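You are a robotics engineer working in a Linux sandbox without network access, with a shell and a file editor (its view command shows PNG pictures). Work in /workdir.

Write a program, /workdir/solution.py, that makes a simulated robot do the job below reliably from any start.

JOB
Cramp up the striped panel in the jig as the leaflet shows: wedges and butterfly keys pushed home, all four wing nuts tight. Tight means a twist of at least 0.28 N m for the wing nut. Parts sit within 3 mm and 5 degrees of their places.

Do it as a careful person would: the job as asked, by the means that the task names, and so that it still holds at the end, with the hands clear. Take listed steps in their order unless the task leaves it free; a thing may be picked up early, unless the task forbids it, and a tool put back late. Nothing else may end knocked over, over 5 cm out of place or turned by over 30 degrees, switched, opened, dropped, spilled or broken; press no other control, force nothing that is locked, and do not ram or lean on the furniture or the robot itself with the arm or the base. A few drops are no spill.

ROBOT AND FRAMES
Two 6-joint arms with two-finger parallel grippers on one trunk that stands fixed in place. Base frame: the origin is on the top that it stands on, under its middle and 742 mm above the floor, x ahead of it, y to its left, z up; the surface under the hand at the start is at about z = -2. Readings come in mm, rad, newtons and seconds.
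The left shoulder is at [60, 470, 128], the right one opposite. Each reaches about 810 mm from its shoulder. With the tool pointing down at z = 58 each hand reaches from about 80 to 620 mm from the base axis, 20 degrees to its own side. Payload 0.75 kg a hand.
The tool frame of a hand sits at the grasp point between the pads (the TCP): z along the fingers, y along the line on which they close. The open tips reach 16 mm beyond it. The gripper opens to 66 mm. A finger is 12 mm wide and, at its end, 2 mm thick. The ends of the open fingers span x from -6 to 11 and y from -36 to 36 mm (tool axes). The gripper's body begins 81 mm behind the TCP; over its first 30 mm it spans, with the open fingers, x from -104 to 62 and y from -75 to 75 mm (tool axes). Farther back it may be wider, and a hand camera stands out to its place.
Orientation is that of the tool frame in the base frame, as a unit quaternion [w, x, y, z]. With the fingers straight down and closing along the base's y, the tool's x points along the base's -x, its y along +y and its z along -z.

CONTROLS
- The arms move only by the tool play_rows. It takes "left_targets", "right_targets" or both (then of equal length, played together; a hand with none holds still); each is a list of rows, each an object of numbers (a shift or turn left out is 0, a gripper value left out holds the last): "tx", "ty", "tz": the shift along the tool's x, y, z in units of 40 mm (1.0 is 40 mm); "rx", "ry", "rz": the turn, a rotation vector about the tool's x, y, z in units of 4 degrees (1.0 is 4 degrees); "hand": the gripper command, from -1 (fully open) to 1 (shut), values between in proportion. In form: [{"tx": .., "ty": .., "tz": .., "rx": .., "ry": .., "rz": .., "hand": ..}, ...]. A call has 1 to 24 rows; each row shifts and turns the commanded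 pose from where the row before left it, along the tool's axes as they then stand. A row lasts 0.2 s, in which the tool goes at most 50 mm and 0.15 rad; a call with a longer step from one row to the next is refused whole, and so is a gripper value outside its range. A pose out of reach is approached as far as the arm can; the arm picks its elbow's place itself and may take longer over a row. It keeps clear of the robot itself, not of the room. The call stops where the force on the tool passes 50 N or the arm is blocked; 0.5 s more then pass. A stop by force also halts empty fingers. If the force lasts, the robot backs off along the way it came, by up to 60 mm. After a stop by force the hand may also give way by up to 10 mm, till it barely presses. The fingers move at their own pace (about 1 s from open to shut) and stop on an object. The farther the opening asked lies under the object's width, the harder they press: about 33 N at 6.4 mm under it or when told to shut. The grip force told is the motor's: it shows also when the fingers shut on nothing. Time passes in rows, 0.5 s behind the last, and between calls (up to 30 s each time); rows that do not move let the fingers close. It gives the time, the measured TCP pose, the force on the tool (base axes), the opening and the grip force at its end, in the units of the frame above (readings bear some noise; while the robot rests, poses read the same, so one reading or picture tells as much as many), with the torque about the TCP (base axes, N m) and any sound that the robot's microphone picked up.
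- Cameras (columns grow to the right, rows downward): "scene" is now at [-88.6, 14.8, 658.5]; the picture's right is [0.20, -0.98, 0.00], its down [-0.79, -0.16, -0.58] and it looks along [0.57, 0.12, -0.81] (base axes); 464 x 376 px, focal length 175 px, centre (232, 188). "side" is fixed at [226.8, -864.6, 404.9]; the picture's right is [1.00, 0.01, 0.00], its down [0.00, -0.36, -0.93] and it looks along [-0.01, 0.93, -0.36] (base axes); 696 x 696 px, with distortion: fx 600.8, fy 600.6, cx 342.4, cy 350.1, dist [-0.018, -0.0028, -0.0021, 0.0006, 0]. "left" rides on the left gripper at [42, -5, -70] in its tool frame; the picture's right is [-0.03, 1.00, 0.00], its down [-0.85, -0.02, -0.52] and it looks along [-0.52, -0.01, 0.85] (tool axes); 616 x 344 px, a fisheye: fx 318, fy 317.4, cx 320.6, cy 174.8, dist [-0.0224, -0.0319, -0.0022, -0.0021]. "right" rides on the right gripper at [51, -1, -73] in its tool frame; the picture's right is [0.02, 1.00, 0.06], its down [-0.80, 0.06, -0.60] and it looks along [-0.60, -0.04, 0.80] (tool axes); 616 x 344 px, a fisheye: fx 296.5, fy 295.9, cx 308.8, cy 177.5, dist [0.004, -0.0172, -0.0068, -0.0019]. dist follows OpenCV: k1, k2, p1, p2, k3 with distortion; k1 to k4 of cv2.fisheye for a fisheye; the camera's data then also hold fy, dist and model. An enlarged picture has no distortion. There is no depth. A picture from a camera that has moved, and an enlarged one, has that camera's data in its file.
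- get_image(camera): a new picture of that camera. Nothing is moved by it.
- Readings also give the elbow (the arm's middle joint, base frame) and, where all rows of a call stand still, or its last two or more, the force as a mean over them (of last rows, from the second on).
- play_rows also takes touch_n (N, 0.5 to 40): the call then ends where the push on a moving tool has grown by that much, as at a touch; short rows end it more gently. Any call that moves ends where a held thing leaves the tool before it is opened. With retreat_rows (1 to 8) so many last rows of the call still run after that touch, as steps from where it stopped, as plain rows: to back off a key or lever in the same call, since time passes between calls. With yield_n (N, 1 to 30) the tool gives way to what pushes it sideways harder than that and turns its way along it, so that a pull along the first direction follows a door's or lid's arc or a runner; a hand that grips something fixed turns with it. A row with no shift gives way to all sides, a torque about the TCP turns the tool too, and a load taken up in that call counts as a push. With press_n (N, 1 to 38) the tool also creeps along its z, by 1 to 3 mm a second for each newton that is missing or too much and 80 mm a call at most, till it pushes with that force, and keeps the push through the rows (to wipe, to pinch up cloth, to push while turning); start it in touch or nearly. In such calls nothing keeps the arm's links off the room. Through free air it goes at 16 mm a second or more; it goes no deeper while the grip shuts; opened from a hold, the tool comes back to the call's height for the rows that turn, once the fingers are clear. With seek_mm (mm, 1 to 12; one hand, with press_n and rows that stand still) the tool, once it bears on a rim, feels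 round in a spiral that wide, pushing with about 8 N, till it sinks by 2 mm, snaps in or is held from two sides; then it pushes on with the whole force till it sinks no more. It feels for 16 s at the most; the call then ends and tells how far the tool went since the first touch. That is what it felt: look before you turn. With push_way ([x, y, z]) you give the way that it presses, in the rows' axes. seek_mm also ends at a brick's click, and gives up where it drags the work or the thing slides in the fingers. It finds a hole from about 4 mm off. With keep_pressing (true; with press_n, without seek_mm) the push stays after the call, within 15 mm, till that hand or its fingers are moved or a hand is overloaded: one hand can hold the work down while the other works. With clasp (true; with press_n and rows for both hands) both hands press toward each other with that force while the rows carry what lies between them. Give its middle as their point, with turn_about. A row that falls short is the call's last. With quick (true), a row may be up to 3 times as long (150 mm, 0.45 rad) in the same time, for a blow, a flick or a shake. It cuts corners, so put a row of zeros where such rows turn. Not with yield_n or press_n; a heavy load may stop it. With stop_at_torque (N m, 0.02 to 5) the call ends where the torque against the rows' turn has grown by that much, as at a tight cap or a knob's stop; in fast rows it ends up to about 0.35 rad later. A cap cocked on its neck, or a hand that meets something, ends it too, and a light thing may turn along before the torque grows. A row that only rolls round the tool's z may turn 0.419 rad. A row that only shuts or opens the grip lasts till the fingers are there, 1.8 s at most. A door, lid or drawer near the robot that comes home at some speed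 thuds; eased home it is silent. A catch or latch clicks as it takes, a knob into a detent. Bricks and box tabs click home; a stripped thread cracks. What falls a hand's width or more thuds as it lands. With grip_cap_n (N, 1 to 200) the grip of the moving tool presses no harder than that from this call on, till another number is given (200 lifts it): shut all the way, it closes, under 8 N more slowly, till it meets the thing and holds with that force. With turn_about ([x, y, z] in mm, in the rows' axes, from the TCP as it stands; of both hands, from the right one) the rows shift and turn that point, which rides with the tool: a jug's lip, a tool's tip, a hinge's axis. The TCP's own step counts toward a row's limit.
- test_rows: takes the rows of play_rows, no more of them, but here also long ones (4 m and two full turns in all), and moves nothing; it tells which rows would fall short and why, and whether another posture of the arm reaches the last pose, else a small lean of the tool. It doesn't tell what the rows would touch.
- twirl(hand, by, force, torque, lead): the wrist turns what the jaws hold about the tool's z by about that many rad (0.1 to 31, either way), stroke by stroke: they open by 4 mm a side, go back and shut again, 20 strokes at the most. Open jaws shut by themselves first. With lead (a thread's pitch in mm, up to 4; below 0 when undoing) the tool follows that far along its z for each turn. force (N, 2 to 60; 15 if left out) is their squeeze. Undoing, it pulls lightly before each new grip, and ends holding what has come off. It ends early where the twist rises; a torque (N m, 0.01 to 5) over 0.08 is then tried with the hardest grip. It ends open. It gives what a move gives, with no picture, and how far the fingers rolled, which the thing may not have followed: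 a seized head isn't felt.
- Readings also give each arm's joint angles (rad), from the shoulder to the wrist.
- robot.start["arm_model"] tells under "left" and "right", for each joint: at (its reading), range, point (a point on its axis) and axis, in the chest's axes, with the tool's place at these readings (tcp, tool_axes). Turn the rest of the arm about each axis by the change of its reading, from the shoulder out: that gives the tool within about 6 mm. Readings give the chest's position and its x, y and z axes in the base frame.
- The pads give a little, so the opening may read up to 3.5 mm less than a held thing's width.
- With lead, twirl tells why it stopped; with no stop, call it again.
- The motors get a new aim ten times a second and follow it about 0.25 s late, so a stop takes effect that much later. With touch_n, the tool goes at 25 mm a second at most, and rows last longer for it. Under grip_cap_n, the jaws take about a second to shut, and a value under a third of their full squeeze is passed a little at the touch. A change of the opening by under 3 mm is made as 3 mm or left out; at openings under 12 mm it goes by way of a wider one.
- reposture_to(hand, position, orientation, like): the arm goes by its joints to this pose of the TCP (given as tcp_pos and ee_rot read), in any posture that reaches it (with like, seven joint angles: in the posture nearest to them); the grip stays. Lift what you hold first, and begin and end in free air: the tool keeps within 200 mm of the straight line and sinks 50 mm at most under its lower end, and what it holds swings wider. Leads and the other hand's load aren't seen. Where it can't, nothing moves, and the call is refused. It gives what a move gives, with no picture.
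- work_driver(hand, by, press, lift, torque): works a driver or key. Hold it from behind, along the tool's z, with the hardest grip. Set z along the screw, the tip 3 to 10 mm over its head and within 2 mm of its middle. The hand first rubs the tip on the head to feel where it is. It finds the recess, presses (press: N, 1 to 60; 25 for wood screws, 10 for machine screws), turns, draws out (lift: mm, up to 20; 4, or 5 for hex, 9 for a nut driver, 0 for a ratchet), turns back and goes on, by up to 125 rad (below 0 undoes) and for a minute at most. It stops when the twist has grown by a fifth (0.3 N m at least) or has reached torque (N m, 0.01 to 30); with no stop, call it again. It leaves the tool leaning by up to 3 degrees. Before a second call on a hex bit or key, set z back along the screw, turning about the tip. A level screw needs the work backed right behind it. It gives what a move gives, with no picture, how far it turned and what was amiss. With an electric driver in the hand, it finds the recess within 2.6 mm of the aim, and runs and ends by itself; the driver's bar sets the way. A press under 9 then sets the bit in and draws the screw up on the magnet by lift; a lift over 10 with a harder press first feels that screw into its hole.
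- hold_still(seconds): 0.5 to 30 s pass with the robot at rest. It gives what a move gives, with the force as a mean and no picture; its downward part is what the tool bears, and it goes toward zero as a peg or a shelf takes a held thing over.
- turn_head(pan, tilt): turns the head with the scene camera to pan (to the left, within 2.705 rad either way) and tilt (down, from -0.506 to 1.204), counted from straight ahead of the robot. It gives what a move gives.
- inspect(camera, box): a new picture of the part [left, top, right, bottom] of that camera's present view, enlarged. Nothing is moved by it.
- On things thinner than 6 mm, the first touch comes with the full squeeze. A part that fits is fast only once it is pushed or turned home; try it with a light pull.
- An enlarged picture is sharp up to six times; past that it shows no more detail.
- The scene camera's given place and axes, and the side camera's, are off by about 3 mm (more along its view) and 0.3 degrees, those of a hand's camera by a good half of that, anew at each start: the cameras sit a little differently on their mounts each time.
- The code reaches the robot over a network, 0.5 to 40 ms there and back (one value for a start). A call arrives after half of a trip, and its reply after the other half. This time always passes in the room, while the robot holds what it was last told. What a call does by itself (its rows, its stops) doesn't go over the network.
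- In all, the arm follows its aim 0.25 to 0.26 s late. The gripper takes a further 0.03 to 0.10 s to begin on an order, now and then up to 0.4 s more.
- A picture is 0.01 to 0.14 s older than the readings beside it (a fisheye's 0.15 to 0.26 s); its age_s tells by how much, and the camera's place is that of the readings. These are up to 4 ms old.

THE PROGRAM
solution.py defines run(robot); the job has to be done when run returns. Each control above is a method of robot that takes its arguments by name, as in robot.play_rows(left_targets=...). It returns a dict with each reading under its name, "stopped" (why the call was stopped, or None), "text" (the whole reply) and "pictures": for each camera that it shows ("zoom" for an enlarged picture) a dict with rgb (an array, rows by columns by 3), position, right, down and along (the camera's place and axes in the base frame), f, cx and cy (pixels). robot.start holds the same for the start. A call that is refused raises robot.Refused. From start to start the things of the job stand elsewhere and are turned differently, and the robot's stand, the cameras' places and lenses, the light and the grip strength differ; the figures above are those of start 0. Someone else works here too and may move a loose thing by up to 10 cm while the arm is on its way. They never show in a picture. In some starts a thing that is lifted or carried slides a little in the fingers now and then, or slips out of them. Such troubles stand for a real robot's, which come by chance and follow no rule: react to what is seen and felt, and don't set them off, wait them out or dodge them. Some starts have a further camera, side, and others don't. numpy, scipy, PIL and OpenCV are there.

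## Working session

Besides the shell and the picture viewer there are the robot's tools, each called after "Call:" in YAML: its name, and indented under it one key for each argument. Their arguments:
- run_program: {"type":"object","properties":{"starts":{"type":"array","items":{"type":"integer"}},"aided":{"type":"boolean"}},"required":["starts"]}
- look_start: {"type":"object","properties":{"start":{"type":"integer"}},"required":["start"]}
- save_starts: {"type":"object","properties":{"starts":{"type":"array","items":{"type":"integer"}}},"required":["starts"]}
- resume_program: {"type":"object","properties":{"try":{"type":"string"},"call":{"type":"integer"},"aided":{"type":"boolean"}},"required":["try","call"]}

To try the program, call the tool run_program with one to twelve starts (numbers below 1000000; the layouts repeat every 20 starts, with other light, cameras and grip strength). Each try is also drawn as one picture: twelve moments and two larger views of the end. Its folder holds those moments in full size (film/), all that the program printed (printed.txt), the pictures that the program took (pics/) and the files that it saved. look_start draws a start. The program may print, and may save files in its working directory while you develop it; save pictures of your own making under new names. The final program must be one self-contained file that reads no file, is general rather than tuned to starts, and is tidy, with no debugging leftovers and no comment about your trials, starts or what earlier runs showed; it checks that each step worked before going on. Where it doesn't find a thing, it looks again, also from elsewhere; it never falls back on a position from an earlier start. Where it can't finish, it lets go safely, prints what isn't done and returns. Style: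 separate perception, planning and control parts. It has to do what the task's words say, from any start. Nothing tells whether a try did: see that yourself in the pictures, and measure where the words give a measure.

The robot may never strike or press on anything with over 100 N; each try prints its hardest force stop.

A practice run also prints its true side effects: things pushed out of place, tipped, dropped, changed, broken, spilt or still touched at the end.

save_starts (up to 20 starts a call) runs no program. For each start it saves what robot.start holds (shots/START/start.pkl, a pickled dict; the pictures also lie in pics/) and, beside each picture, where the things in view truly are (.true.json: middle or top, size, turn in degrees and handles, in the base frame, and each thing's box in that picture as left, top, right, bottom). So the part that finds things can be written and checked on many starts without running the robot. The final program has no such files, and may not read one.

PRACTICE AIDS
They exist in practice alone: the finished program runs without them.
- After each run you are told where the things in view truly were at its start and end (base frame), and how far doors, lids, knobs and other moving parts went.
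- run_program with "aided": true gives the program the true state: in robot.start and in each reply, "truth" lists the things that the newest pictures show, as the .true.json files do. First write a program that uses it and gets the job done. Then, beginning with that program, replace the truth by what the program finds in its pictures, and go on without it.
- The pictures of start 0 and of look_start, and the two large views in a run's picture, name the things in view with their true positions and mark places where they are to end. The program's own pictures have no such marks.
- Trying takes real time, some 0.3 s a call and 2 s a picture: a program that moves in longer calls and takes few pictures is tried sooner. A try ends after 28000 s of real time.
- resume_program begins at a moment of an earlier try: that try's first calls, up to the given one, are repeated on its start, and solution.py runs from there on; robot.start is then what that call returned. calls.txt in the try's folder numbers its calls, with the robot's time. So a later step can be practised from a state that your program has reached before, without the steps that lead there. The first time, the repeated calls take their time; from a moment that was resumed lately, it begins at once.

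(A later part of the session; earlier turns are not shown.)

```bash
cd /workdir && cat src/d_*.py src/e_*.py
```

```text
from c_fit import *
# ======================================================================================
# MODELS: the parts and their places in the jig (nominal mm; z = 0 is a thing's foot)
# ======================================================================================

RAIL_TOP, PANEL_TOP, BAR_TOP, WASHER_TOP, STUD_TOP = 34.0, 54.0, 78.0, 82.5, 90.0
FENCE, STAVE_WIDTH, POCKET_DEPTH, POCKETS = 78.1, 52.0, 10.0, (22.0, -65.0)
STUD_X, STUD_Y, SLOT_Y, WEDGE_LEAN = 106.0, 112.0, 48.0, 4 * DEG
WEDGE_HOME, PITCH = 21.5, 1.25
SNUG, TIGHT = 0.36, 0.9
TRAY_TOP, WALL_GAP = 10.0, 55.0
TRAY_SEATS = {"wedge": [(117, y, 12) for y in (-34, 34)], "washer": [(x, y, 19) for x in (0, 58) for y in (-34, 34)]}
STAVES = ["dark stave", "light stave"]
PARTS = {"dark stave": 2, "light stave": 1, "wedge": 2, "key": 4, "bar": 2, "washer": 4, "nut": 4}
# The directions of its own that a part may have up when it lies, and the lean from which it falls back on its foot.
RESTS = {"dark stave": [Z, Y, -Y], "light stave": [Z, Y], "wedge": [(0, 1, 0.07), X], "key": [Z, X, Y, -Z],
         "bar": [Z, Y], "washer": [Z], "nut": [Z, (0, 2, -1), Y, (1, 3, 0), (-1, 3, 0)]}
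SAFE_LEAN = {"dark stave": 55 * DEG, "light stave": 55 * DEG, "key": 30 * DEG, "bar": 44 * DEG,
             "washer": 45 * DEG, "nut": 33 * DEG}
FINGERTIP = np.array([4.0, 0.0, 15.0])


def jig_pieces():
    pieces = [[box(-124.9, 124.9, -164.9, 164.9, 0, 12)],
              [bevelled(FENCE, 96.2, -90, 90, [(12, 0), (49, 0), (52, 3)])]]
    for s in (1, -1):
        pieces += [[box(-121.9, 121.9, s * 97.1, s * 126.9, 12, RAIL_TOP)],
                   [bevelled(-70, 70, s * 140.45, s * 158, [(12, 0), (43, 0), (46, 3)])],
                   [np.vstack([rectangle(-122, x, s * 24, s * 72, z) for x, z in ((-84, 12), (-89.45, 54))])]]
        pieces += [[bevelled(-95, -82.15, s * a, s * b, [(12, 0), (52, 0), (54, 2)])]
                   for a, b in ((24, SLOT_Y - 15.65), (SLOT_Y + 15.65, 72))]
        for t in (1, -1):
            pieces += [[turned(t * STUD_X, s * STUD_Y, [(RAIL_TOP, 3.95), (88.4, 3.95), (STUD_TOP, 2.95)], 20)],
                       [turned(t * 105, s * 148, [(11, 4), (12.2, 4)], 20)]]
    return pieces


def tray_pieces():
    slots = [box(x - 5.6, x + 5.6, y - 15.7, y + 15.7, z, 36) for x, y, z in TRAY_SEATS["wedge"]]
    pegs = [[turned(x, y, [(low, radius), (high, radius)])]
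            for x, y, z in TRAY_SEATS["washer"] for low, high, radius in ((TRAY_TOP, z, 7), (z, z + 4, 3.3))]
    return [[box(-140, 140, -62, 62, 0, TRAY_TOP)], [box(98, 136, -60, 60, TRAY_TOP, 36)] + slots] + pegs


def stave_pieces(pockets):
    cuts = [prism([(x - 6.4, s * 26), (x + 6.4, s * 26), (x + 12.4, s * 6.6), (x - 12.4, s * 6.6)], 20 - POCKET_DEPTH, 20)
            for x, s in pockets]
    return [[bevelled(-140, 140, -26, 26, [(0, 0.4), (0.4, 0), (20, 0)])] + cuts]


def key_pieces():
    return [[[(side * (half - inset), end * max(y - inset, 0), z)
              for side in (1, -1) for half, y in ((6, 0), (12, 19)) for z, inset in ((0, 1), (1.3, 0), (24, 0))]]
            for end in (1, -1)]


def nut_pieces():
    wing = [(6, 1), (12, 3), (19, 11), (19.5, 18), (16, 22), (11, 20), (6, 11)]
    return ([[turned(0, 0, [(0, 8), (10, 8)]), turned(0, 0, [(0, 4.3), (10, 4.3)])]]
            + [[[(s * x, y, z) for x, z in wing for y in (-2, 2)]] for s in (1, -1)])


def finger_pieces(side):
    """A finger in tool axes, with the inner edge of its tip at y = 0."""
    def slab(outline):
        return [(x, side * y, z) for x, z, outer in outline for y in (0.104 * (14.2 - z), outer)]

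    waist = [(-20.6, -40, 25.8), (20.2, -40, 25.8)]
    knuckle = [(x, z, 25.8) for x, z in ((27.2, -47.6), (28.7, -52.4), (27.2, -57.2), (20, -81), (-20, -81), (-25.4, -53))]
    return [[slab([(-0.5, 14.2, 1.45), (9.5, 14.2, 1.45)] + waist)], [slab(waist + knuckle)]]


def hand_pieces():
    """The gripper's body, its bracket and the hand camera, in tool axes."""
    return [[box(-38, 38, -75, 75, -125, -81)], [box(36, 66, -20, 20, -100, -60)],
            [np.vstack([rectangle(-104, 0, -32, 32, -81), rectangle(-140, 40, -32, 32, -170)])]]


def trunk_pieces(shoulders):
    """What stands still of the robot: the camera's post and the feet of the arms."""
    pieces = [[turned(0, 0, [(-10, 55), (40, 55)], 12)], [np.vstack([turned(x, 0, [(z, 35)], 12) for x, z in ((0, 0), (-200, 500))])]]
    for x, y, z in shoulders:
        pieces += [[turned(x, y, [(-10, radius), (top, radius)], 12)] for radius, top in ((105, 11), (65, 82), (35, z + 25))]
    return pieces


def guard_pieces(shoulders):
    """The room round its arms' feet that the robot keeps its hands out of."""
    return [[box(x - 109, x + 109, y - 109, y + 109, -10, 90)] for x, y, _ in shoulders]


def leaflet_pieces(right, left):
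    return [[[(x, y, z) for x, z in ((-8, 0), (180, 330), (300, 0)) for y in (right - 6, left + 6)]]]


PIECES = {
    "jig": jig_pieces(),
    "tray": tray_pieces(),
    "dark stave": stave_pieces([(x, 1) for x in POCKETS]),
    "light stave": stave_pieces([(-s * x, s) for x in POCKETS for s in (1, -1)]),
    "key": key_pieces(),
    "wedge": [[np.vstack([rectangle(-15, 15, -3.5, 3.5, 0), rectangle(-15, 15, -8.4, 8.4, 70)])]],
    "bar": [[box(-124, 124, -14, 14, 0, 24)] + [turned(x, 0, [(0, 4.8), (24, 4.8)]) for x in (-STUD_X, STUD_X)]],
    "washer": [[turned(0, 0, [(0, 12), (4.5, 12)], 36), turned(0, 0, [(0, 4.5), (4.5, 4.5)])]],
    "nut": nut_pieces(),
}


@functools.cache
def shape_of(kind, scale):
    return Shape(PIECES[kind], scale, spacing=0.5 if kind in ("key", "washer", "nut") else 1.0)


class Thing(Frame):
    """A part of the job, the jig or the tray."""

    def __init__(self, kind, scale, at=None):
        super().__init__(at, None, shape_of(kind, scale))
        self.kind, self.scale = kind, scale
        self.size = np.ptp(self.shape.hull.corners, axis=0)

    @property
    def corners(self):
        return apply(self.pose, self.shape.hull.corners)

    @property
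    def middle(self):
        return apply(self.pose, self.shape.hull.middle)

    @property
    def long(self):
        return self.size.max() > 100

    @property
    def up(self):
        """The direction of its own that points up."""
        return self.pose[2, :3]

    @property
    def fallen(self):
        return angle(self.up, Z) > 45 * DEG

    def lying(self, at, up):
        """Its pose as it lies over a level pose's origin with that direction of its own up."""
        turn = pose(turn=tipping(up, Z))
        corners = apply(turn, self.shape.hull.corners)
        return at @ shifted(turn, -np.r_[(corners.min(0) + corners.max(0))[:2] / 2, corners[:, 2].min()])


class Seat:
    """A place in the jig, and the part that has been put there."""

    SLACK = {"wedge": (3, 3, 24), "key": (3, 3, 11), "bar": (3, 3, 4), "washer": (3, 3, 4), "nut": (2, 2, 11)}

    def __init__(self, jig, kind, place, yaw=0.0, lean=0.0):
        self.jig, self.kind, self.thing = jig, kind, None
        self.pose = jig.pose @ pose(np.multiply(place, jig.scale), -lean * Y) @ flat(0, 0, 0, yaw)

    @property
    def offset(self):
        """How far the part is off, along the jig's axes."""
        return (self.thing.place - self.pose[:3, 3]) @ self.jig.pose[:3, :3]

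    def holds(self, thing):
        """Whether a thing is in this place, though maybe not yet home."""
        off = (thing.place - self.pose[:3, 3]) @ self.jig.pose[:3, :3]
        return (np.abs(off) < self.SLACK.get(self.kind, (20, 4, 6))).all() and angle(thing.pose[:3, 2], self.pose[:3, 2]) < 6 * DEG


def far_side(jig):
    """Along the jig's y, the side that lies farthest from the nearer arm: the staves are pushed there."""
    return -np.copysign(1, jig.place[1] * jig.pose[1, 1])


def seats_of(jig):
    """The seats of the staves, wedges, keys, bars, washers and nuts, in the leaflet's order."""
    quarter, flush = np.pi / 2, 0.4 * far_side(jig)
    studs = [(x, y) for y in (STUD_Y, -STUD_Y) for x in (STUD_X, -STUD_X)]
    return ([Seat(jig, STAVES[row % 2], (FENCE - (row + 0.5) * STAVE_WIDTH, flush, RAIL_TOP), -quarter if row else quarter)
             for row in range(3)],
            [Seat(jig, "wedge", (-81.4, y, WEDGE_HOME), quarter, WEDGE_LEAN) for y in (SLOT_Y, -SLOT_Y)],
            [Seat(jig, "key", (FENCE + (side - 3) * STAVE_WIDTH / 2, flush + side * y, PANEL_TOP - POCKET_DEPTH), quarter)
             for side in (1, -1) for y in POCKETS],
            [Seat(jig, "bar", (0, y, PANEL_TOP)) for y in (STUD_Y, -STUD_Y)],
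            [Seat(jig, "washer", (x, y, BAR_TOP)) for x, y in studs],
            [Seat(jig, "nut", (x, y, WASHER_TOP)) for x, y in studs])
from d_parts import *
# ======================================================================================
# PERCEPTION: finding the things on the table
# ======================================================================================


class Trouble(Exception):
    """A step did not work."""


class Overhead:
    """A view redrawn from straight above at some height, with colours relative to the ground's."""

    def __init__(self, view, middle, half, step=3.0):
        self.view, self.step = view, step
        xs, ys = (np.arange(-h, h + step / 2, step) for h in np.broadcast_to(half, 2))
        self.places = middle + np.stack(np.meshgrid(xs, ys, [0.0], indexing="ij"), -1)[:, :, 0]
        self.pixels = view.project(self.places)
        self.free = view.shows(self.pixels)
        self.tones = np.log(sample(view.soft, self.pixels) + 4)
        warmth = self.warmth
        self.tones -= np.median(self.tones[warmth <= np.percentile(warmth, 60)], axis=0)

    @property
    def warmth(self):
        return self.tones[..., 0] - self.tones[..., 2]

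    def likeness(self, kind):
        """How much each place looks like a thing of that kind (0 to 1)."""
        red, green, blue = np.moveaxis(self.tones, -1, 0)
        value = {"key": np.minimum(np.minimum(-blue / 0.6, (0.45 - red) / 0.3), (red - blue) / 0.22),
                 "leaflet": np.minimum((blue + 0.15) / 0.25, red / 0.7),
                 "washer": np.minimum(np.minimum((red - blue) / 0.2, (blue + 0.5) / 0.2), (0.9 - red + blue) / 0.4),
                 "wedge": (red - green - 0.55) / 0.3,
                 "nut": (green - blue - 0.5) / 0.5}.get(kind, (red - blue) / 0.45)
        return (value.clip(0, 1) * self.free).astype(np.float32)

    def edginess(self):
        """How strong an edge each place has close by (0 to 1)."""
        view = self.view
        contrast = np.sqrt(((view.gx ** 2 + view.gy ** 2) / (view.soft + 15) ** 2).mean(2)) * (view.distances.min(0) == 0)
        reach = round(2.5 * view.f / np.linalg.norm(self.places.mean((0, 1)) - view.camera.place))
        contrast = cv2.dilate(contrast, np.ones((2 * reach + 1,) * 2, np.uint8))
        return (sample(contrast, self.pixels) / 0.05 - 0.3).clip(0, 1) * self.free

    def exclude(self, things):
        hidden = self.view.hidden(self.places.reshape(-1, 3), things).reshape(self.free.shape)
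        self.free &= ~ndimage.binary_dilation(hidden)

    def largest(self, mask):
        """The corners of the hull of a mask's largest patch."""
        labels, _ = ndimage.label(ndimage.binary_opening(mask, iterations=2))
        if not labels.any():
            return None
        places = self.places[labels == np.bincount(labels[labels > 0]).argmax()]
        return places[ConvexHull(places[:, :2]).vertices]

    def left_edge(self):
        """A level pose on the table's left edge, with x along it."""
        table = ndimage.binary_opening(self.free & (self.warmth < 0.15), iterations=2)
        edge = np.array([places[row][-1] for places, row in zip(self.places, table) if places[0, 0] > 200 and row.any()])
        slope, y, *_ = theilslopes(edge[:, 1], edge[:, 0], method="joint")
        return flat(0, y, 0, np.arctan(slope))

    def table(self):
        """The room over the table."""
        return Convex(prism(self.largest(self.free & (self.warmth < 0.15))[:, :2], -999, 999))

    def blobs(self, likeness, size, count):
        """Level poses at which an oblong of that size stands out."""
        half, rim = np.asarray(size[:2]) / 2, 12.0
        steps = np.arange(-(n := int((np.hypot(*half) + rim) / self.step) + 1), n + 1) * self.step
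        grid = np.stack(np.meshgrid(steps, steps, indexing="ij"), -1)
        yaws, scores = np.arange(0, np.pi, 8.0 / half.max()), []
        for yaw in yaws:
            beyond = (np.abs(grid @ rot(Z * yaw)[:2, :2]) - half).max(-1)
            inside, around = beyond <= 0, (beyond > 0.4 * rim) & (beyond < rim)
            scores.append(cv2.filter2D(likeness, -1, inside / inside.sum() - 0.7 * around / around.sum()))
        best, which, found = np.max(scores, 0), np.argmax(scores, 0), []
        while len(found) < count and best.max() > 0.1:
            at = np.unravel_index(best.argmax(), best.shape)
            found.append(flat(*self.places[at], yaws[which[at]]))
            best[(np.abs(apply(inv(found[-1]), self.places)[..., :2]) < 1.2 * half).all(-1)] = 0
        return found


def best_fit(views, choices, doubt, others, guesses=3):
    """Fits each of the things chosen; gives (support, thing) of the one that fits best."""
    results = [(Fit(views, [thing], {thing: doubt}, others, spacing=3).solve(guesses, 600).support(), thing)
               for thing in choices]
    return max(((share * count / (count + 8), thing) for (share, count), thing in results),
               key=lambda result: result[0], default=(0.0, None))


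class Scene:
    """What is known of the things. Their sizes share one scale, which the jig gives."""

    TABLE = -2.0
    MIDDLE, HALF = np.array([360.0, 0.0, 0.0]), (400, 720)

    def __init__(self, view, shoulders):
        self.scale, self.things, self.lost = 1.0, [], []
        self.fixtures = [Frame(shape=Shape(trunk_pieces(shoulders), spacing=50))]
        self.table = Overhead(view, self.MIDDLE, self.HALF).table()
        self.jig = self._find_jig(view)
        self.things.append(self.jig)
        self.find(view, STAVES, 3)
        self._find_leaflet(view)
        self.wall = Frame(self.overhead(view, 0).left_edge() @ pose(WALL_GAP * Y),
                          shape=Shape([[box(-600, 1200, 0, 400, -100, 900)]], spacing=500))
        self.fixtures.append(self.wall)

    def of(self, *kinds):
        return [thing for thing in self.things if thing.kind in kinds]

    def lose(self, thing):
        thing.attach(None)
        self.things.remove(thing)
        self.lost.append(thing)

    def lacks(self, kind):
        return len(self.of(kind)) < PARTS[kind]

    def overhead(self, view, height, but=None, middle=MIDDLE, half=HALF):
        """The table from above, without the fixtures and these things, or else all that are known."""
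        overhead = Overhead(view, np.r_[middle[:2], self.TABLE + height], half)
        overhead.free &= self.table.outside(overhead.places) < -8
        overhead.exclude(self.fixtures + (self.things if but is None else but))
        return overhead

    def ground(self, places):
        """The height of whatever is uppermost at these places."""
        heights = self.TABLE + np.arange(0, 100, 0.5)
        columns = places[:, None] * (1, 1, 0) + heights[:, None] * Z
        filled = np.zeros(columns.shape[:2], bool)
        for thing in self.things:
            points = apply(inv(thing.pose), columns)
            near = np.linalg.norm(points - thing.shape.hull.middle, axis=-1) < thing.shape.hull.radius
            filled[near] |= thing.shape.holds(points[near])
        return np.where(filled, heights + 0.25, self.TABLE).max(1)

    def _find_jig(self, view):
        eye, overhead = view.camera.place, self.overhead(view, 15)
        for guess in (1.0, 1.06, 0.94):
            for at in overhead.blobs(overhead.likeness("jig"), Thing("jig", 1.0).size * guess, 2):
                at = shifted(at, -15 * Z)
                at = pose(eye + (at[:3, 3] - eye) / guess, at[:3, :3])
                choices = []
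                for yaw in (0, np.pi):
                    jig = Thing("jig", 1.0, at @ flat(0, 0, 0, yaw))
                    ray = np.r_[apply(inv(jig.pose), eye), 0, 0, 0]
                    doubt = np.diag(np.square([10, 10, 0, 0, 0, 0.05])) + np.outer(ray, ray) * 0.03 ** 2
                    choices.append(best_fit([view], [jig], doubt, [], guesses=6))
                support, jig = max(choices, key=lambda choice: choice[0])
                if support > 0.55:
                    self.scale = float((eye[2] - self.TABLE) / (eye[2] - jig.place[2]))
                    return Thing("jig", self.scale, pose(eye + (jig.place - eye) * self.scale, jig.pose[:3, :3]))
        raise Trouble("the jig is not to be seen")

    def _find_leaflet(self, view):
        """The leaflet leans back from its foot, the longest edge of it that faces the camera."""
        overhead = self.overhead(view, 0)
        corners = overhead.largest(ndimage.binary_closing(overhead.likeness("leaflet") > 0.7, iterations=2))
        if corners is not None:
            edges = np.roll(corners, -1, 0) - corners
            foot = np.argmax(np.cross(edges, Z) @ (view.camera.place - corners.mean(0)))
            back = unit(np.cross(Z, edges[foot]))
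            at = pose(corners[foot], np.c_[back, np.cross(Z, back), Z])
            behind, aside, _ = apply(inv(at), corners).T
            self.fixtures.append(Frame(at, shape=Shape(leaflet_pieces(aside[behind < 50].min(), aside[behind < 50].max()), spacing=50)))

    def find(self, view, kinds, count, ground=0.0):
        """Adds things of these kinds, which stand at that height over the table, till there are so many."""
        if len(self.of(*kinds)) >= count:
            return
        size = Thing(kinds[0], self.scale).size
        height = min(size[2] * 0.7, 8 if kinds[0] == "tray" else 20)
        small = size.max() < 60
        yaws = np.arange(4) * np.pi / 4 if small else (0, np.pi)
        doubt = [5, 5, 0, 0, 0, 0.25] if small else [6, 6, 0.3, 0, 0, 0.04]
        overhead = self.overhead(view, ground + height)
        while len(self.of(*kinds)) < count:
            best, found = {"tray": 0.4, "nut": 0.5}.get(kinds[0], 0.55), None
            for at in overhead.blobs(overhead.likeness(kinds[0]), size, 8):
                choices = [Thing(kind, self.scale, at @ flat(0, 0, -height, yaw)) for kind in kinds for yaw in yaws]
                support, thing = best_fit([view], choices, doubt, self.things)
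                disproved = any(np.linalg.norm(thing.middle - lost.middle) < 15 for lost in self.lost)
                if support > best and self.has_room(thing) and not disproved:
                    best, found = support, thing
                if best > 0.62:
                    break
            if found is None:
                return
            self.things.append(found)
            overhead.exclude([found])

    def strays(self, view, kind, count, middle=MIDDLE, half=HALF):
        """Things of a kind, lying anyhow, that may explain edges which nothing known explains; the likeliest first."""
        rest, eye, model = view.without(self.things), view.camera.place, Thing(kind, self.scale)
        overhead = self.overhead(rest, 10, [], middle, half)
        if model.long:
            size, yaws, doubt = model.size + 14, (0, np.pi), [10, 10, 3, 0.15, 0.08, 0.05]
        else:
            size, yaws, doubt = [model.size.max()] * 2, np.arange(1 if kind == "washer" else 12) * np.pi / 6, [6, 6, 0, 0, 0, 0.2]
        found = []
        for at in overhead.blobs(overhead.edginess(), size, count):
            ray = at[:3, 3] + np.outer(np.arange(100, -12, -2), eye - at[:3, 3]) / (eye[2] - at[2, 3])
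            ground, choices = self.ground(ray), []
            for up, yaw in itertools.product(RESTS[kind], yaws):
                meets = np.argmax(ray[:, 2] - ground < np.ptp(model.shape.hull.corners @ unit(up)) / 2)
                foot = flat(*ray[meets, :2], ground[meets], yaw_of(at) + yaw)
                thing = Thing(kind, self.scale, model.lying(foot, up))
                choices.append(best_fit([rest], [thing], spread(thing.pose, foot, doubt), self.things, 2))
            found.append(max(choices, key=lambda choice: choice[0]))
        return [thing for _, thing in sorted(found, key=lambda choice: -choice[0])]

    def leads(self, view, kind):
        """Where to look for a missing part, and in which poses: where the view hints at it, where it was last, and all round."""
        lost = [thing for thing in self.lost if thing.kind == kind]
        leads = [(thing.middle, [thing.pose]) for thing in self.strays(view, kind, 6)[:4]]
        leads[1:1] = [(thing.middle, [shifted(thing.pose, -fall * Z) for fall in range(0, 45, 7)]) for thing in lost]
        last = (lost + [self.jig])[0].middle
        around = [np.array([x, y, 0.0]) for x in (180, 330, 480) for y in range(-560, 561, 140)]
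        return leads + [(spot, []) for spot in sorted(around, key=lambda spot: np.linalg.norm(spot - last))[:10]]

    def let_rest(self, thing):
        """Sets a thing square on what is under it, if it nearly lies so."""
        up = min(RESTS[thing.kind], key=lambda up: angle(up, thing.up))
        level = swung(thing.pose, thing.middle, tipping(thing.pose[:3, :3] @ up, Z))
        corners = apply(level, thing.shape.hull.corners)
        drop = corners[:, 2].min() - np.median(self.ground(corners))
        if abs(drop) < 4 and np.abs(corners - thing.corners).max() < 2.5:
            thing.pose = shifted(level, -drop * Z)

    def has_room(self, thing):
        points = 0.85 * apply(thing.pose, thing.shape.points[::5]) + 0.15 * thing.middle
        return all(other.shape.holds(apply(inv(other.pose), points)).mean() < 0.3
                   and np.linalg.norm(other.middle - thing.middle) > 8 for other in self.things)

    def find_all(self, view, unsure=()):
        """Looks for all that is missing, and for those of the unsure things that aren't where they were."""
        for thing in unsure:
            fit = Fit([view], [thing], {thing: [2, 2, 1, 0, 0, 0.02]}, self.things, spacing=3).solve(2, 600)
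            share, count = fit.support()
            fit.undo()
            if count > 20 and share < 0.3:
                self.lose(thing)
        self.find(view, ["tray"], 1)
        for tray in self.of("tray"):
            for kind, seats in TRAY_SEATS.items():
                for seat in seats:
                    thing = Thing(kind, self.scale, tray.pose @ flat(*np.multiply(seat, self.scale), np.pi / 2))
                    if len(self.of(kind)) < len(seats) and self.has_room(thing):
                        if best_fit([view], [thing], [1, 1, 0.5, 0, 0, 0.02], self.things)[0] > 0.3:
                            self.things.append(thing)
            self.find(view, ["nut"], 4, tray.place[2] + TRAY_TOP * self.scale - self.TABLE)
        for kinds, count in ((STAVES, 3), (["bar"], 2), (["key"], 4)):
            self.find(view, kinds, count)
```

```bash
cd /workdir && cat src/f_*.py src/g_*.py
```

```text
from e_survey import *
from b_kinematics import *
class Calibration:
    """Learns from pictures where the tool truly is for a reading of the joints.

    A Kalman filter on smooth features of the posture. The first six stand for the joints'
    play and are forgotten as the arm moves.
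    """

    WAVES = 40

    def __init__(self, kinematics):
        random = np.random.default_rng(0)
        self.kinematics = kinematics
        self.waves, self.phases = random.standard_normal((self.WAVES, 3)) / 220, random.uniform(0, 2 * np.pi, self.WAVES)
        count = self._features(np.ones(6)).shape[1]
        self.mean, self.covariance = np.zeros(count), np.eye(count)

    def _features(self, joints):
        tool, jacobian = self.kinematics.tool(joints), self.kinematics.jacobian(joints)
        waves = np.sqrt(2 / self.WAVES) * np.cos(self.waves @ tool[:3, 3] + self.phases)
        in_base = np.hstack([np.diag(np.repeat([1.0, 0.005], 3)), np.diag(np.repeat([6.0, 0.008], 3)),
                             block_diag(0.008 * jacobian[:3], 0.03 * jacobian[3:]),
                             np.kron(np.diag(np.repeat([3.0, 0.006], 3)), waves)])
        return np.hstack([block_diag(tool[:3, :3].T, tool[:3, :3].T) @ in_base, np.diag(np.repeat([0.5, 0.003], 3))])

    def tool(self, joints):
        return nudged(self.kinematics.tool(joints), self._features(joints) @ self.mean)

    def joints(self, tool):
        joints = self.kinematics.joints(tool)
        for _ in range(2):
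            joints = self.kinematics.joints(tool @ inv(nudged(np.eye(4), self._features(joints) @ self.mean)))
        return joints

    def doubt(self, joints):
        features = self._features(joints)
        return features @ self.covariance @ features.T

    def learn(self, joints, tool, covariance):
        features, before = self._features(joints), self.doubt(joints)
        gain = self.covariance @ features.T @ np.linalg.inv(before)
        self.mean += gain @ (difference(self.kinematics.tool(joints), tool) - features @ self.mean)
        self.covariance -= gain @ (before - covariance) @ gain.T
        self.covariance = (self.covariance + self.covariance.T) / 2

    def forget(self, way):
        kept = np.exp(-way / 100)
        self.mean[:6] *= kept
        self.covariance[:6] *= kept
        self.covariance[:, :6] *= kept
        self.covariance[:6, :6] += (1 - kept ** 2) * np.eye(6)


# ======================================================================================
# CONTROL: one arm
# ======================================================================================


def camera_pose(picture):
    return pose(picture["position"], Rotation.from_matrix(np.c_[picture["right"], picture["down"], picture["along"]]).as_matrix())


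class Arm:
    """Moves one arm. Its joints are springs with dry friction, so its aim has to lead it."""

    STIFFNESS = np.array([43.0, 265.0, 227.0, 78.0, 37.0, 25.0]) * 1000
    FRICTION = np.array([4.5, 3.1, 3.0, 1.5, 1.0, 5.3]) / 1000
    WEIGHTS = np.array([19.7, 11.3, 3.7]) * (np.arange(3) >= np.array([0, 0, 1, 2, 2, 2])[:, None])

    def __init__(self, robot, side):
        self.robot, self.side = robot, side
        self.kinematics = Kinematics(robot.start["arm_model"][side], np.round(robot.start["chest position"]))
        self.calibration = Calibration(self.kinematics)
        self.tool = Frame(shape=Shape(hand_pieces(), spacing=12))
        self.mount = Frame(parent=self.tool)
        self.fingers = [Frame(parent=self.tool, shape=Shape(finger_pieces(s), spacing=0.7)) for s in (1, -1)]
        self.covers = [Frame(pose((x, -0.5 * s, 0.5)), finger, finger.shape)
                       for s, finger in zip((1, -1), self.fingers) for x in (-0.6, 0.8)]
        self.held, self.held_gap = None, 0.0
        self._read(robot.start)
        self.aim = self.joints.copy()

    def _read(self, reply):
        def reading(name):
            return np.array(reply[f"{self.side}_{name}"], float)

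        joints = np.delete(reading("joint angles"), 2) * self.kinematics.signs
        told = pose(reading("tcp_pos"), Rotation.from_quat(np.roll(reading("ee_rot"), -1)).as_matrix())
        weights = 1 / np.repeat([0.1, 0.001], 3)
        slopes = block_diag(told[:3, :3].T, told[:3, :3].T) @ self.kinematics.jacobian(joints) * weights[:, None]
        error = difference(self.kinematics.tool(joints), told) * weights
        self.joints = joints + np.linalg.solve(slopes.T @ slopes + np.eye(6) / 0.001 ** 2, slopes.T @ error)
        self.force, self.moment, self.gap = reading("ft_force"), reading("moment"), float(reading("finger_gap"))
        self.tool.local = self.calibration.tool(self.joints)
        for side, finger in zip((1, -1), self.fingers):
            finger.local = pose(Y * side * self.gap / 2)

    @property
    def tip(self):
        return apply(self.tool.pose, FINGERTIP)

    @property
    def twist(self):
        """With how much (N m) the wrist turns clockwise, its own friction included."""
        return -self.moment @ self.kinematics.tool(self.joints)[:3, 2]

    @property
    def holding(self):
        return self.held is not None and self.gap > self.held_gap / 3

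    def take(self, thing):
        thing.attach(self.tool)
        self.held, self.held_gap = thing, self.gap

    def picture(self, row=120):
        """A wide view from the hand camera about that row of its picture."""
        time.sleep(0.4)
        picture = self.robot.inspect(camera=self.side, box=[88, row - 80, 528, row + 80])["pictures"]["zoom"]
        camera = Frame(inv(self.kinematics.tool(self.joints)) @ camera_pose(picture), self.mount)
        return View(picture, camera, self.covers)

    def _load(self, joints):
        """How far the arm's own weight would bend each joint's spring."""
        tool, points, axes = self.kinematics.chain(joints)
        links = np.diff([*points[1:4], tool[:3, 3]], axis=0)
        return (self.WEIGHTS * (axes @ np.cross(Z, links).T)).sum(1) / self.STIFFNESS

    def _near(self, tool):
        """The joint angles for a pose close by; the wrist doesn't go the long way round for it."""
        joints = self.calibration.joints(tool)
        if joints[2] - self.kinematics.crank < 0.25:
            raise Trouble(f"the {self.side} arm would be at full stretch")
        return np.clip(self.joints + wrap(joints - self.joints), self.kinematics.low + 0.02, self.kinematics.high - 0.02)

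    def _friction(self, joints):
        return self.FRICTION + 0.3 * np.abs(self._load(joints))

    def play(self, aims, gaps=None, **options):
        """Leads the aim through these joint angles, a row each."""
        poses = [self.kinematics.tool(joints - 0.65 * self._load(joints)) for joints in [self.aim, *aims]]
        steps = np.array([difference(a, b) for a, b in itertools.pairwise(poses)])
        rows = [dict(zip(("tx", "ty", "tz", "rx", "ry", "rz"), step.tolist()))
                for step in (steps / np.repeat([40, 4 * DEG], 3)).round(6)]
        if gaps is not None:
            for row, gap in zip(rows, np.broadcast_to(gaps, len(rows))):
                row["hand"] = float(np.clip(1 - gap / 33, -1, 1))
        self.aim = aims[-1]
        self.calibration.forget(1 + np.linalg.norm(steps * np.repeat([1, 100], 3), axis=1).sum())
        for first in range(0, len(rows), 24):
            try:
                reply = self.robot.play_rows(**{f"{self.side}_targets": rows[first:first + 24]}, **options)
            except self.robot.Refused as refusal:
                reply = dict(self.robot.hold_still(seconds=0.5), stopped=str(refusal))
            self._read(reply)
            if reply["stopped"]:
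                self.aim = self.joints.copy()
                if "left the tool" in reply["stopped"] and not self.held:
                    return
                raise Trouble(f"the {self.side} arm was stopped: {reply['stopped']}")

    def line(self, start, end, speed=1.0):
        """Rows from one posture to another that set off and arrive gently."""
        ways = [np.abs(self.kinematics.jacobian(start + (end - start) * share) @ (end - start)) for share in (0, 0.5, 1)]
        rows = max(max(np.linalg.norm(way[:3]) / 45, np.linalg.norm(way[3:]) / 0.135) for way in ways) / speed
        paces = np.ones(1) if rows < 0.3 else np.r_[0.4, np.ones(int(np.ceil(rows))), 0.4, 0.15]
        return [start + (end - start) * share for share in np.cumsum(paces) / paces.sum()]

    def move(self, postures, gap=None, speed=1.0):
        """Goes through these postures in free air."""
        aims, here, lead = [], self.joints, self.aim - self.joints
        for posture in postures:
            friction = self._friction(posture)
            lead = np.where(np.abs(posture - here) > 0.0004, np.sign(posture - here) * friction,
                            lead.clip(-0.3 * friction, 0.3 * friction))
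            if not aims and np.abs(self.aim - here - lead).max() > 0.04:
                aims = self.line(self.aim, here + lead)
            aims += [aim + lead for aim in self.line(here, posture, speed * (0.7 if self.held else 1.0))]
            here = posture
        first = self.joints
        if len(aims) == 1:  # Very short steps are not followed, so the aim takes a detour within the waist's friction.
            aims.insert(0, aims[0] - np.copysign(0.005, lead[0]) * np.eye(6)[0])
        self.play(aims, gap)
        stuck = (np.abs(self.joints - first) < 0.0007) & (np.abs(here - first) > 0.002)
        self.aim = self.joints + np.where(stuck, 0.75 * lead, lead)

    def settle(self, tool, slack, point=FINGERTIP, tries=7):
        """Corrects the pose till the readings agree with it, with as few of the heavy joints as will do.

        slack: what may be left sideways and in height at that point of the tool, in tilt and in turn.
        """
        weights = 1 / np.repeat(slack, (2, 1, 2, 1))
        for _ in range(tries):
            now = self.tool.pose
            off = np.r_[apply(tool, point) - apply(now, point), rotvec(tool @ inv(now))]
            if np.linalg.norm((off * weights)[:2]) < 1 and np.abs(off * weights).max() < 1:
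                return True
            goal = self._near(tool)
            slopes = self.kinematics.jacobian(self.joints, apply(self.kinematics.tool(self.joints), point)) * weights[:, None]
            for heavy in ([], [1], [0], [2], [0, 1], [1, 2]) if np.linalg.norm(off[:3]) < 8 else []:
                free = heavy + [3, 4, 5]
                step = np.zeros(6)
                step[free] = np.linalg.lstsq(slopes[:, free], off * weights, rcond=None)[0]
                if np.abs(slopes @ step - off * weights).max() < 0.8:
                    goal = self.joints + 0.85 * step
                    break
            self.move([goal], speed=0.4)
            if self.force[2] > 18 or np.linalg.norm(self.force) > 38:
                raise Trouble(f"something is in the {self.side} hand's way")
        return False

    def spin(self, tool, roll):
        """Aims the wrist at that roll, about the line between the fingertips as they are in this pose."""
        turns = np.linspace(self.aim[5], roll, 3 + int(abs(roll - self.aim[5]) / 0.3))[1:] - self.calibration.joints(tool)[5]
        self.play([self.calibration.joints(swung(tool, apply(tool, FINGERTIP), tool[:3, 2] * turn)) for turn in turns], quick=True)

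    def set_gap(self, gap):
        self.play([self.aim] * 2, gap)

    def bear(self, tool, force, gap=None, point=FINGERTIP, pace=4.0):
        """Aims so that this point of the tool pushes with this force if the tool is held at this pose."""
        joints = self._near(tool)
        slopes = self.kinematics.jacobian(joints, apply(self.kinematics.tool(joints), point))
        rest = joints + slopes[:3].T @ force / self.STIFFNESS
        friction = self._friction(joints)
        lead = friction * np.tanh((rest - self.joints) / 0.002)
        start = self.aim - (self.aim - self.joints).clip(-friction, friction)
        rows = 2 + int(np.linalg.norm(slopes @ (rest - start) * np.repeat([1, 100], 3)) / pace)
        self.play(list(np.linspace(start, rest, rows + 1)[1:] + lead), gap)
from f_arm import *
class Eyes:
    """Takes pictures and keeps the scene and the arms' calibrations true to them."""

    def __init__(self, robot, arms):
        self.robot = robot
        robot.turn_head(pan=0.0, tilt=1.0)
        self.scene = Scene(self.panorama(), [arm.kinematics.shoulder for arm in arms])

    def panorama(self):
        """The scene camera's view of the table, put together from enlarged tiles."""
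        whole = self.robot.get_image(camera="scene")["pictures"]["scene"]["rgb"]
        high, wide = whole.shape[0] // 4, whole.shape[1] // 4
        rows, first = [], None
        for top in range(high // 2, 3 * high, high):
            rows.append([])
            for left in range(0, 4 * wide, wide):
                tile = self.robot.inspect(camera="scene", box=[left, top, left + wide, top + high])["pictures"]["zoom"]
                gain = whole[top:top + high, left:left + wide].mean((0, 1)) / tile["rgb"].mean((0, 1))
                rows[-1].append((tile["rgb"] * gain).clip(0, 255).astype(np.uint8))
                first = first or tile
        return View(dict(first, rgb=np.vstack([np.hstack(row) for row in rows])), Frame(camera_pose(first)))

    @staticmethod
    def find_fingers(arm):
        """Finds how the hand camera sits from where it sees the fingers."""
        doubt = np.diag(np.square([2, 1.5, 2, 0.003, 0.003, 0.003]))
        for gap in (66, 24):
            arm.set_gap(gap)
            view = arm.picture(170)
            view.covers = []
            fit = Fit([view], arm.fingers, {arm.mount: doubt}, spacing=3,
                      only=lambda points: apply(inv(arm.tool.pose), points)[:, 2] > -39).solve(6)
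            if fit.support()[0] > 0.35:
                doubt = fit.covariance
            else:
                fit.undo()

    def look(self, arm, unsure=None, row=120):
        """Looks with the hand camera and tells which things it bears out, and how well.

        unsure maps things whose poses are in doubt to their spreads.
        """
        view, unsure = arm.picture(row), unsure or {}
        near = [thing for thing in self.scene.things if thing is not arm.held
                and np.linalg.norm(thing.middle - arm.tip) < 170 + thing.shape.hull.radius]
        others = near + [arm.held] * bool(arm.held)
        doubts = {arm.tool: arm.calibration.doubt(arm.joints)}
        doubts.update({thing: [0.7, 0.7, 0.1, 0, 0, 1 / thing.size.max()] for thing in near if thing.kind != "jig"})
        doubts.update(unsure)
        joint = Fit([view], near, doubts, others)
        Fit([view], near, {arm.tool: doubts[arm.tool]}, others, spacing=7).solve(5, 1600)
        seen = self._see_held(view, arm, near)
        for thing, doubt in unsure.items():
            Fit([view], [thing], {thing: doubt}, others).solve()
        joint.trace()
        joint.refine((2.5, 1.5, 1, 0.8, 0.7))
        supports = {thing: joint.support(thing) for thing in near}
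        standing = {thing: share for thing, (share, count) in supports.items() if share * count > 0.38 * count + 3}
        if sum(np.prod(supports[thing]) for thing in standing) < 20:
            joint.undo()
            return seen
        joint.state = [now if frame in standing or frame is arm.tool else before
                       for frame, now, before in zip(joint.frames, joint.state, joint.start)]
        arm.calibration.learn(arm.joints, arm.tool.pose, joint.covariance[:6, :6])
        return seen | standing

    def seek(self, arm, kind, guesses):
        """Looks with the hand camera for a part, near these poses or lying anyhow; tells whether it is found."""
        self.look(arm)
        view, scene = arm.picture(), self.scene
        things = [Thing(kind, scene.scale, guess) for guess in guesses]
        if not Thing(kind, scene.scale).long:
            things += scene.strays(view, kind, 3, arm.tip, 110)
        best, found = 0.0, None
        for thing in things:
            for width in (1, 0.5):
                turns = np.minimum(0.3, 16 / (thing.size.sum() - thing.size))
                doubt = spread(thing.pose, thing.pose @ pose(thing.shape.hull.middle), width * np.r_[5, 5, 5, turns])
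                support, _ = best_fit([view], [thing], doubt, scene.things, 6)
            if support > max(best, 0.7 if thing.long else 0.52) and scene.has_room(thing):
                best, found = support, thing
        if found:
            scene.let_rest(found)
            scene.things.append(found)
        return bool(found)

    @staticmethod
    def _see_held(view, arm, others):
        for width in (1, 3) if arm.holding else ():
            doubt = spread(arm.held.local, pose(FINGERTIP), np.array([2, 0.7, 2, 0.02, 0.05, 0.03]) * width)
            fit = Fit([view], [arm.held], {arm.held: doubt}, others, spacing=3).solve(4 * width)
            if fit.support()[0] > 0.4:
                return {arm.held: fit.support()[0]}
            fit.undo()
        return {}
```

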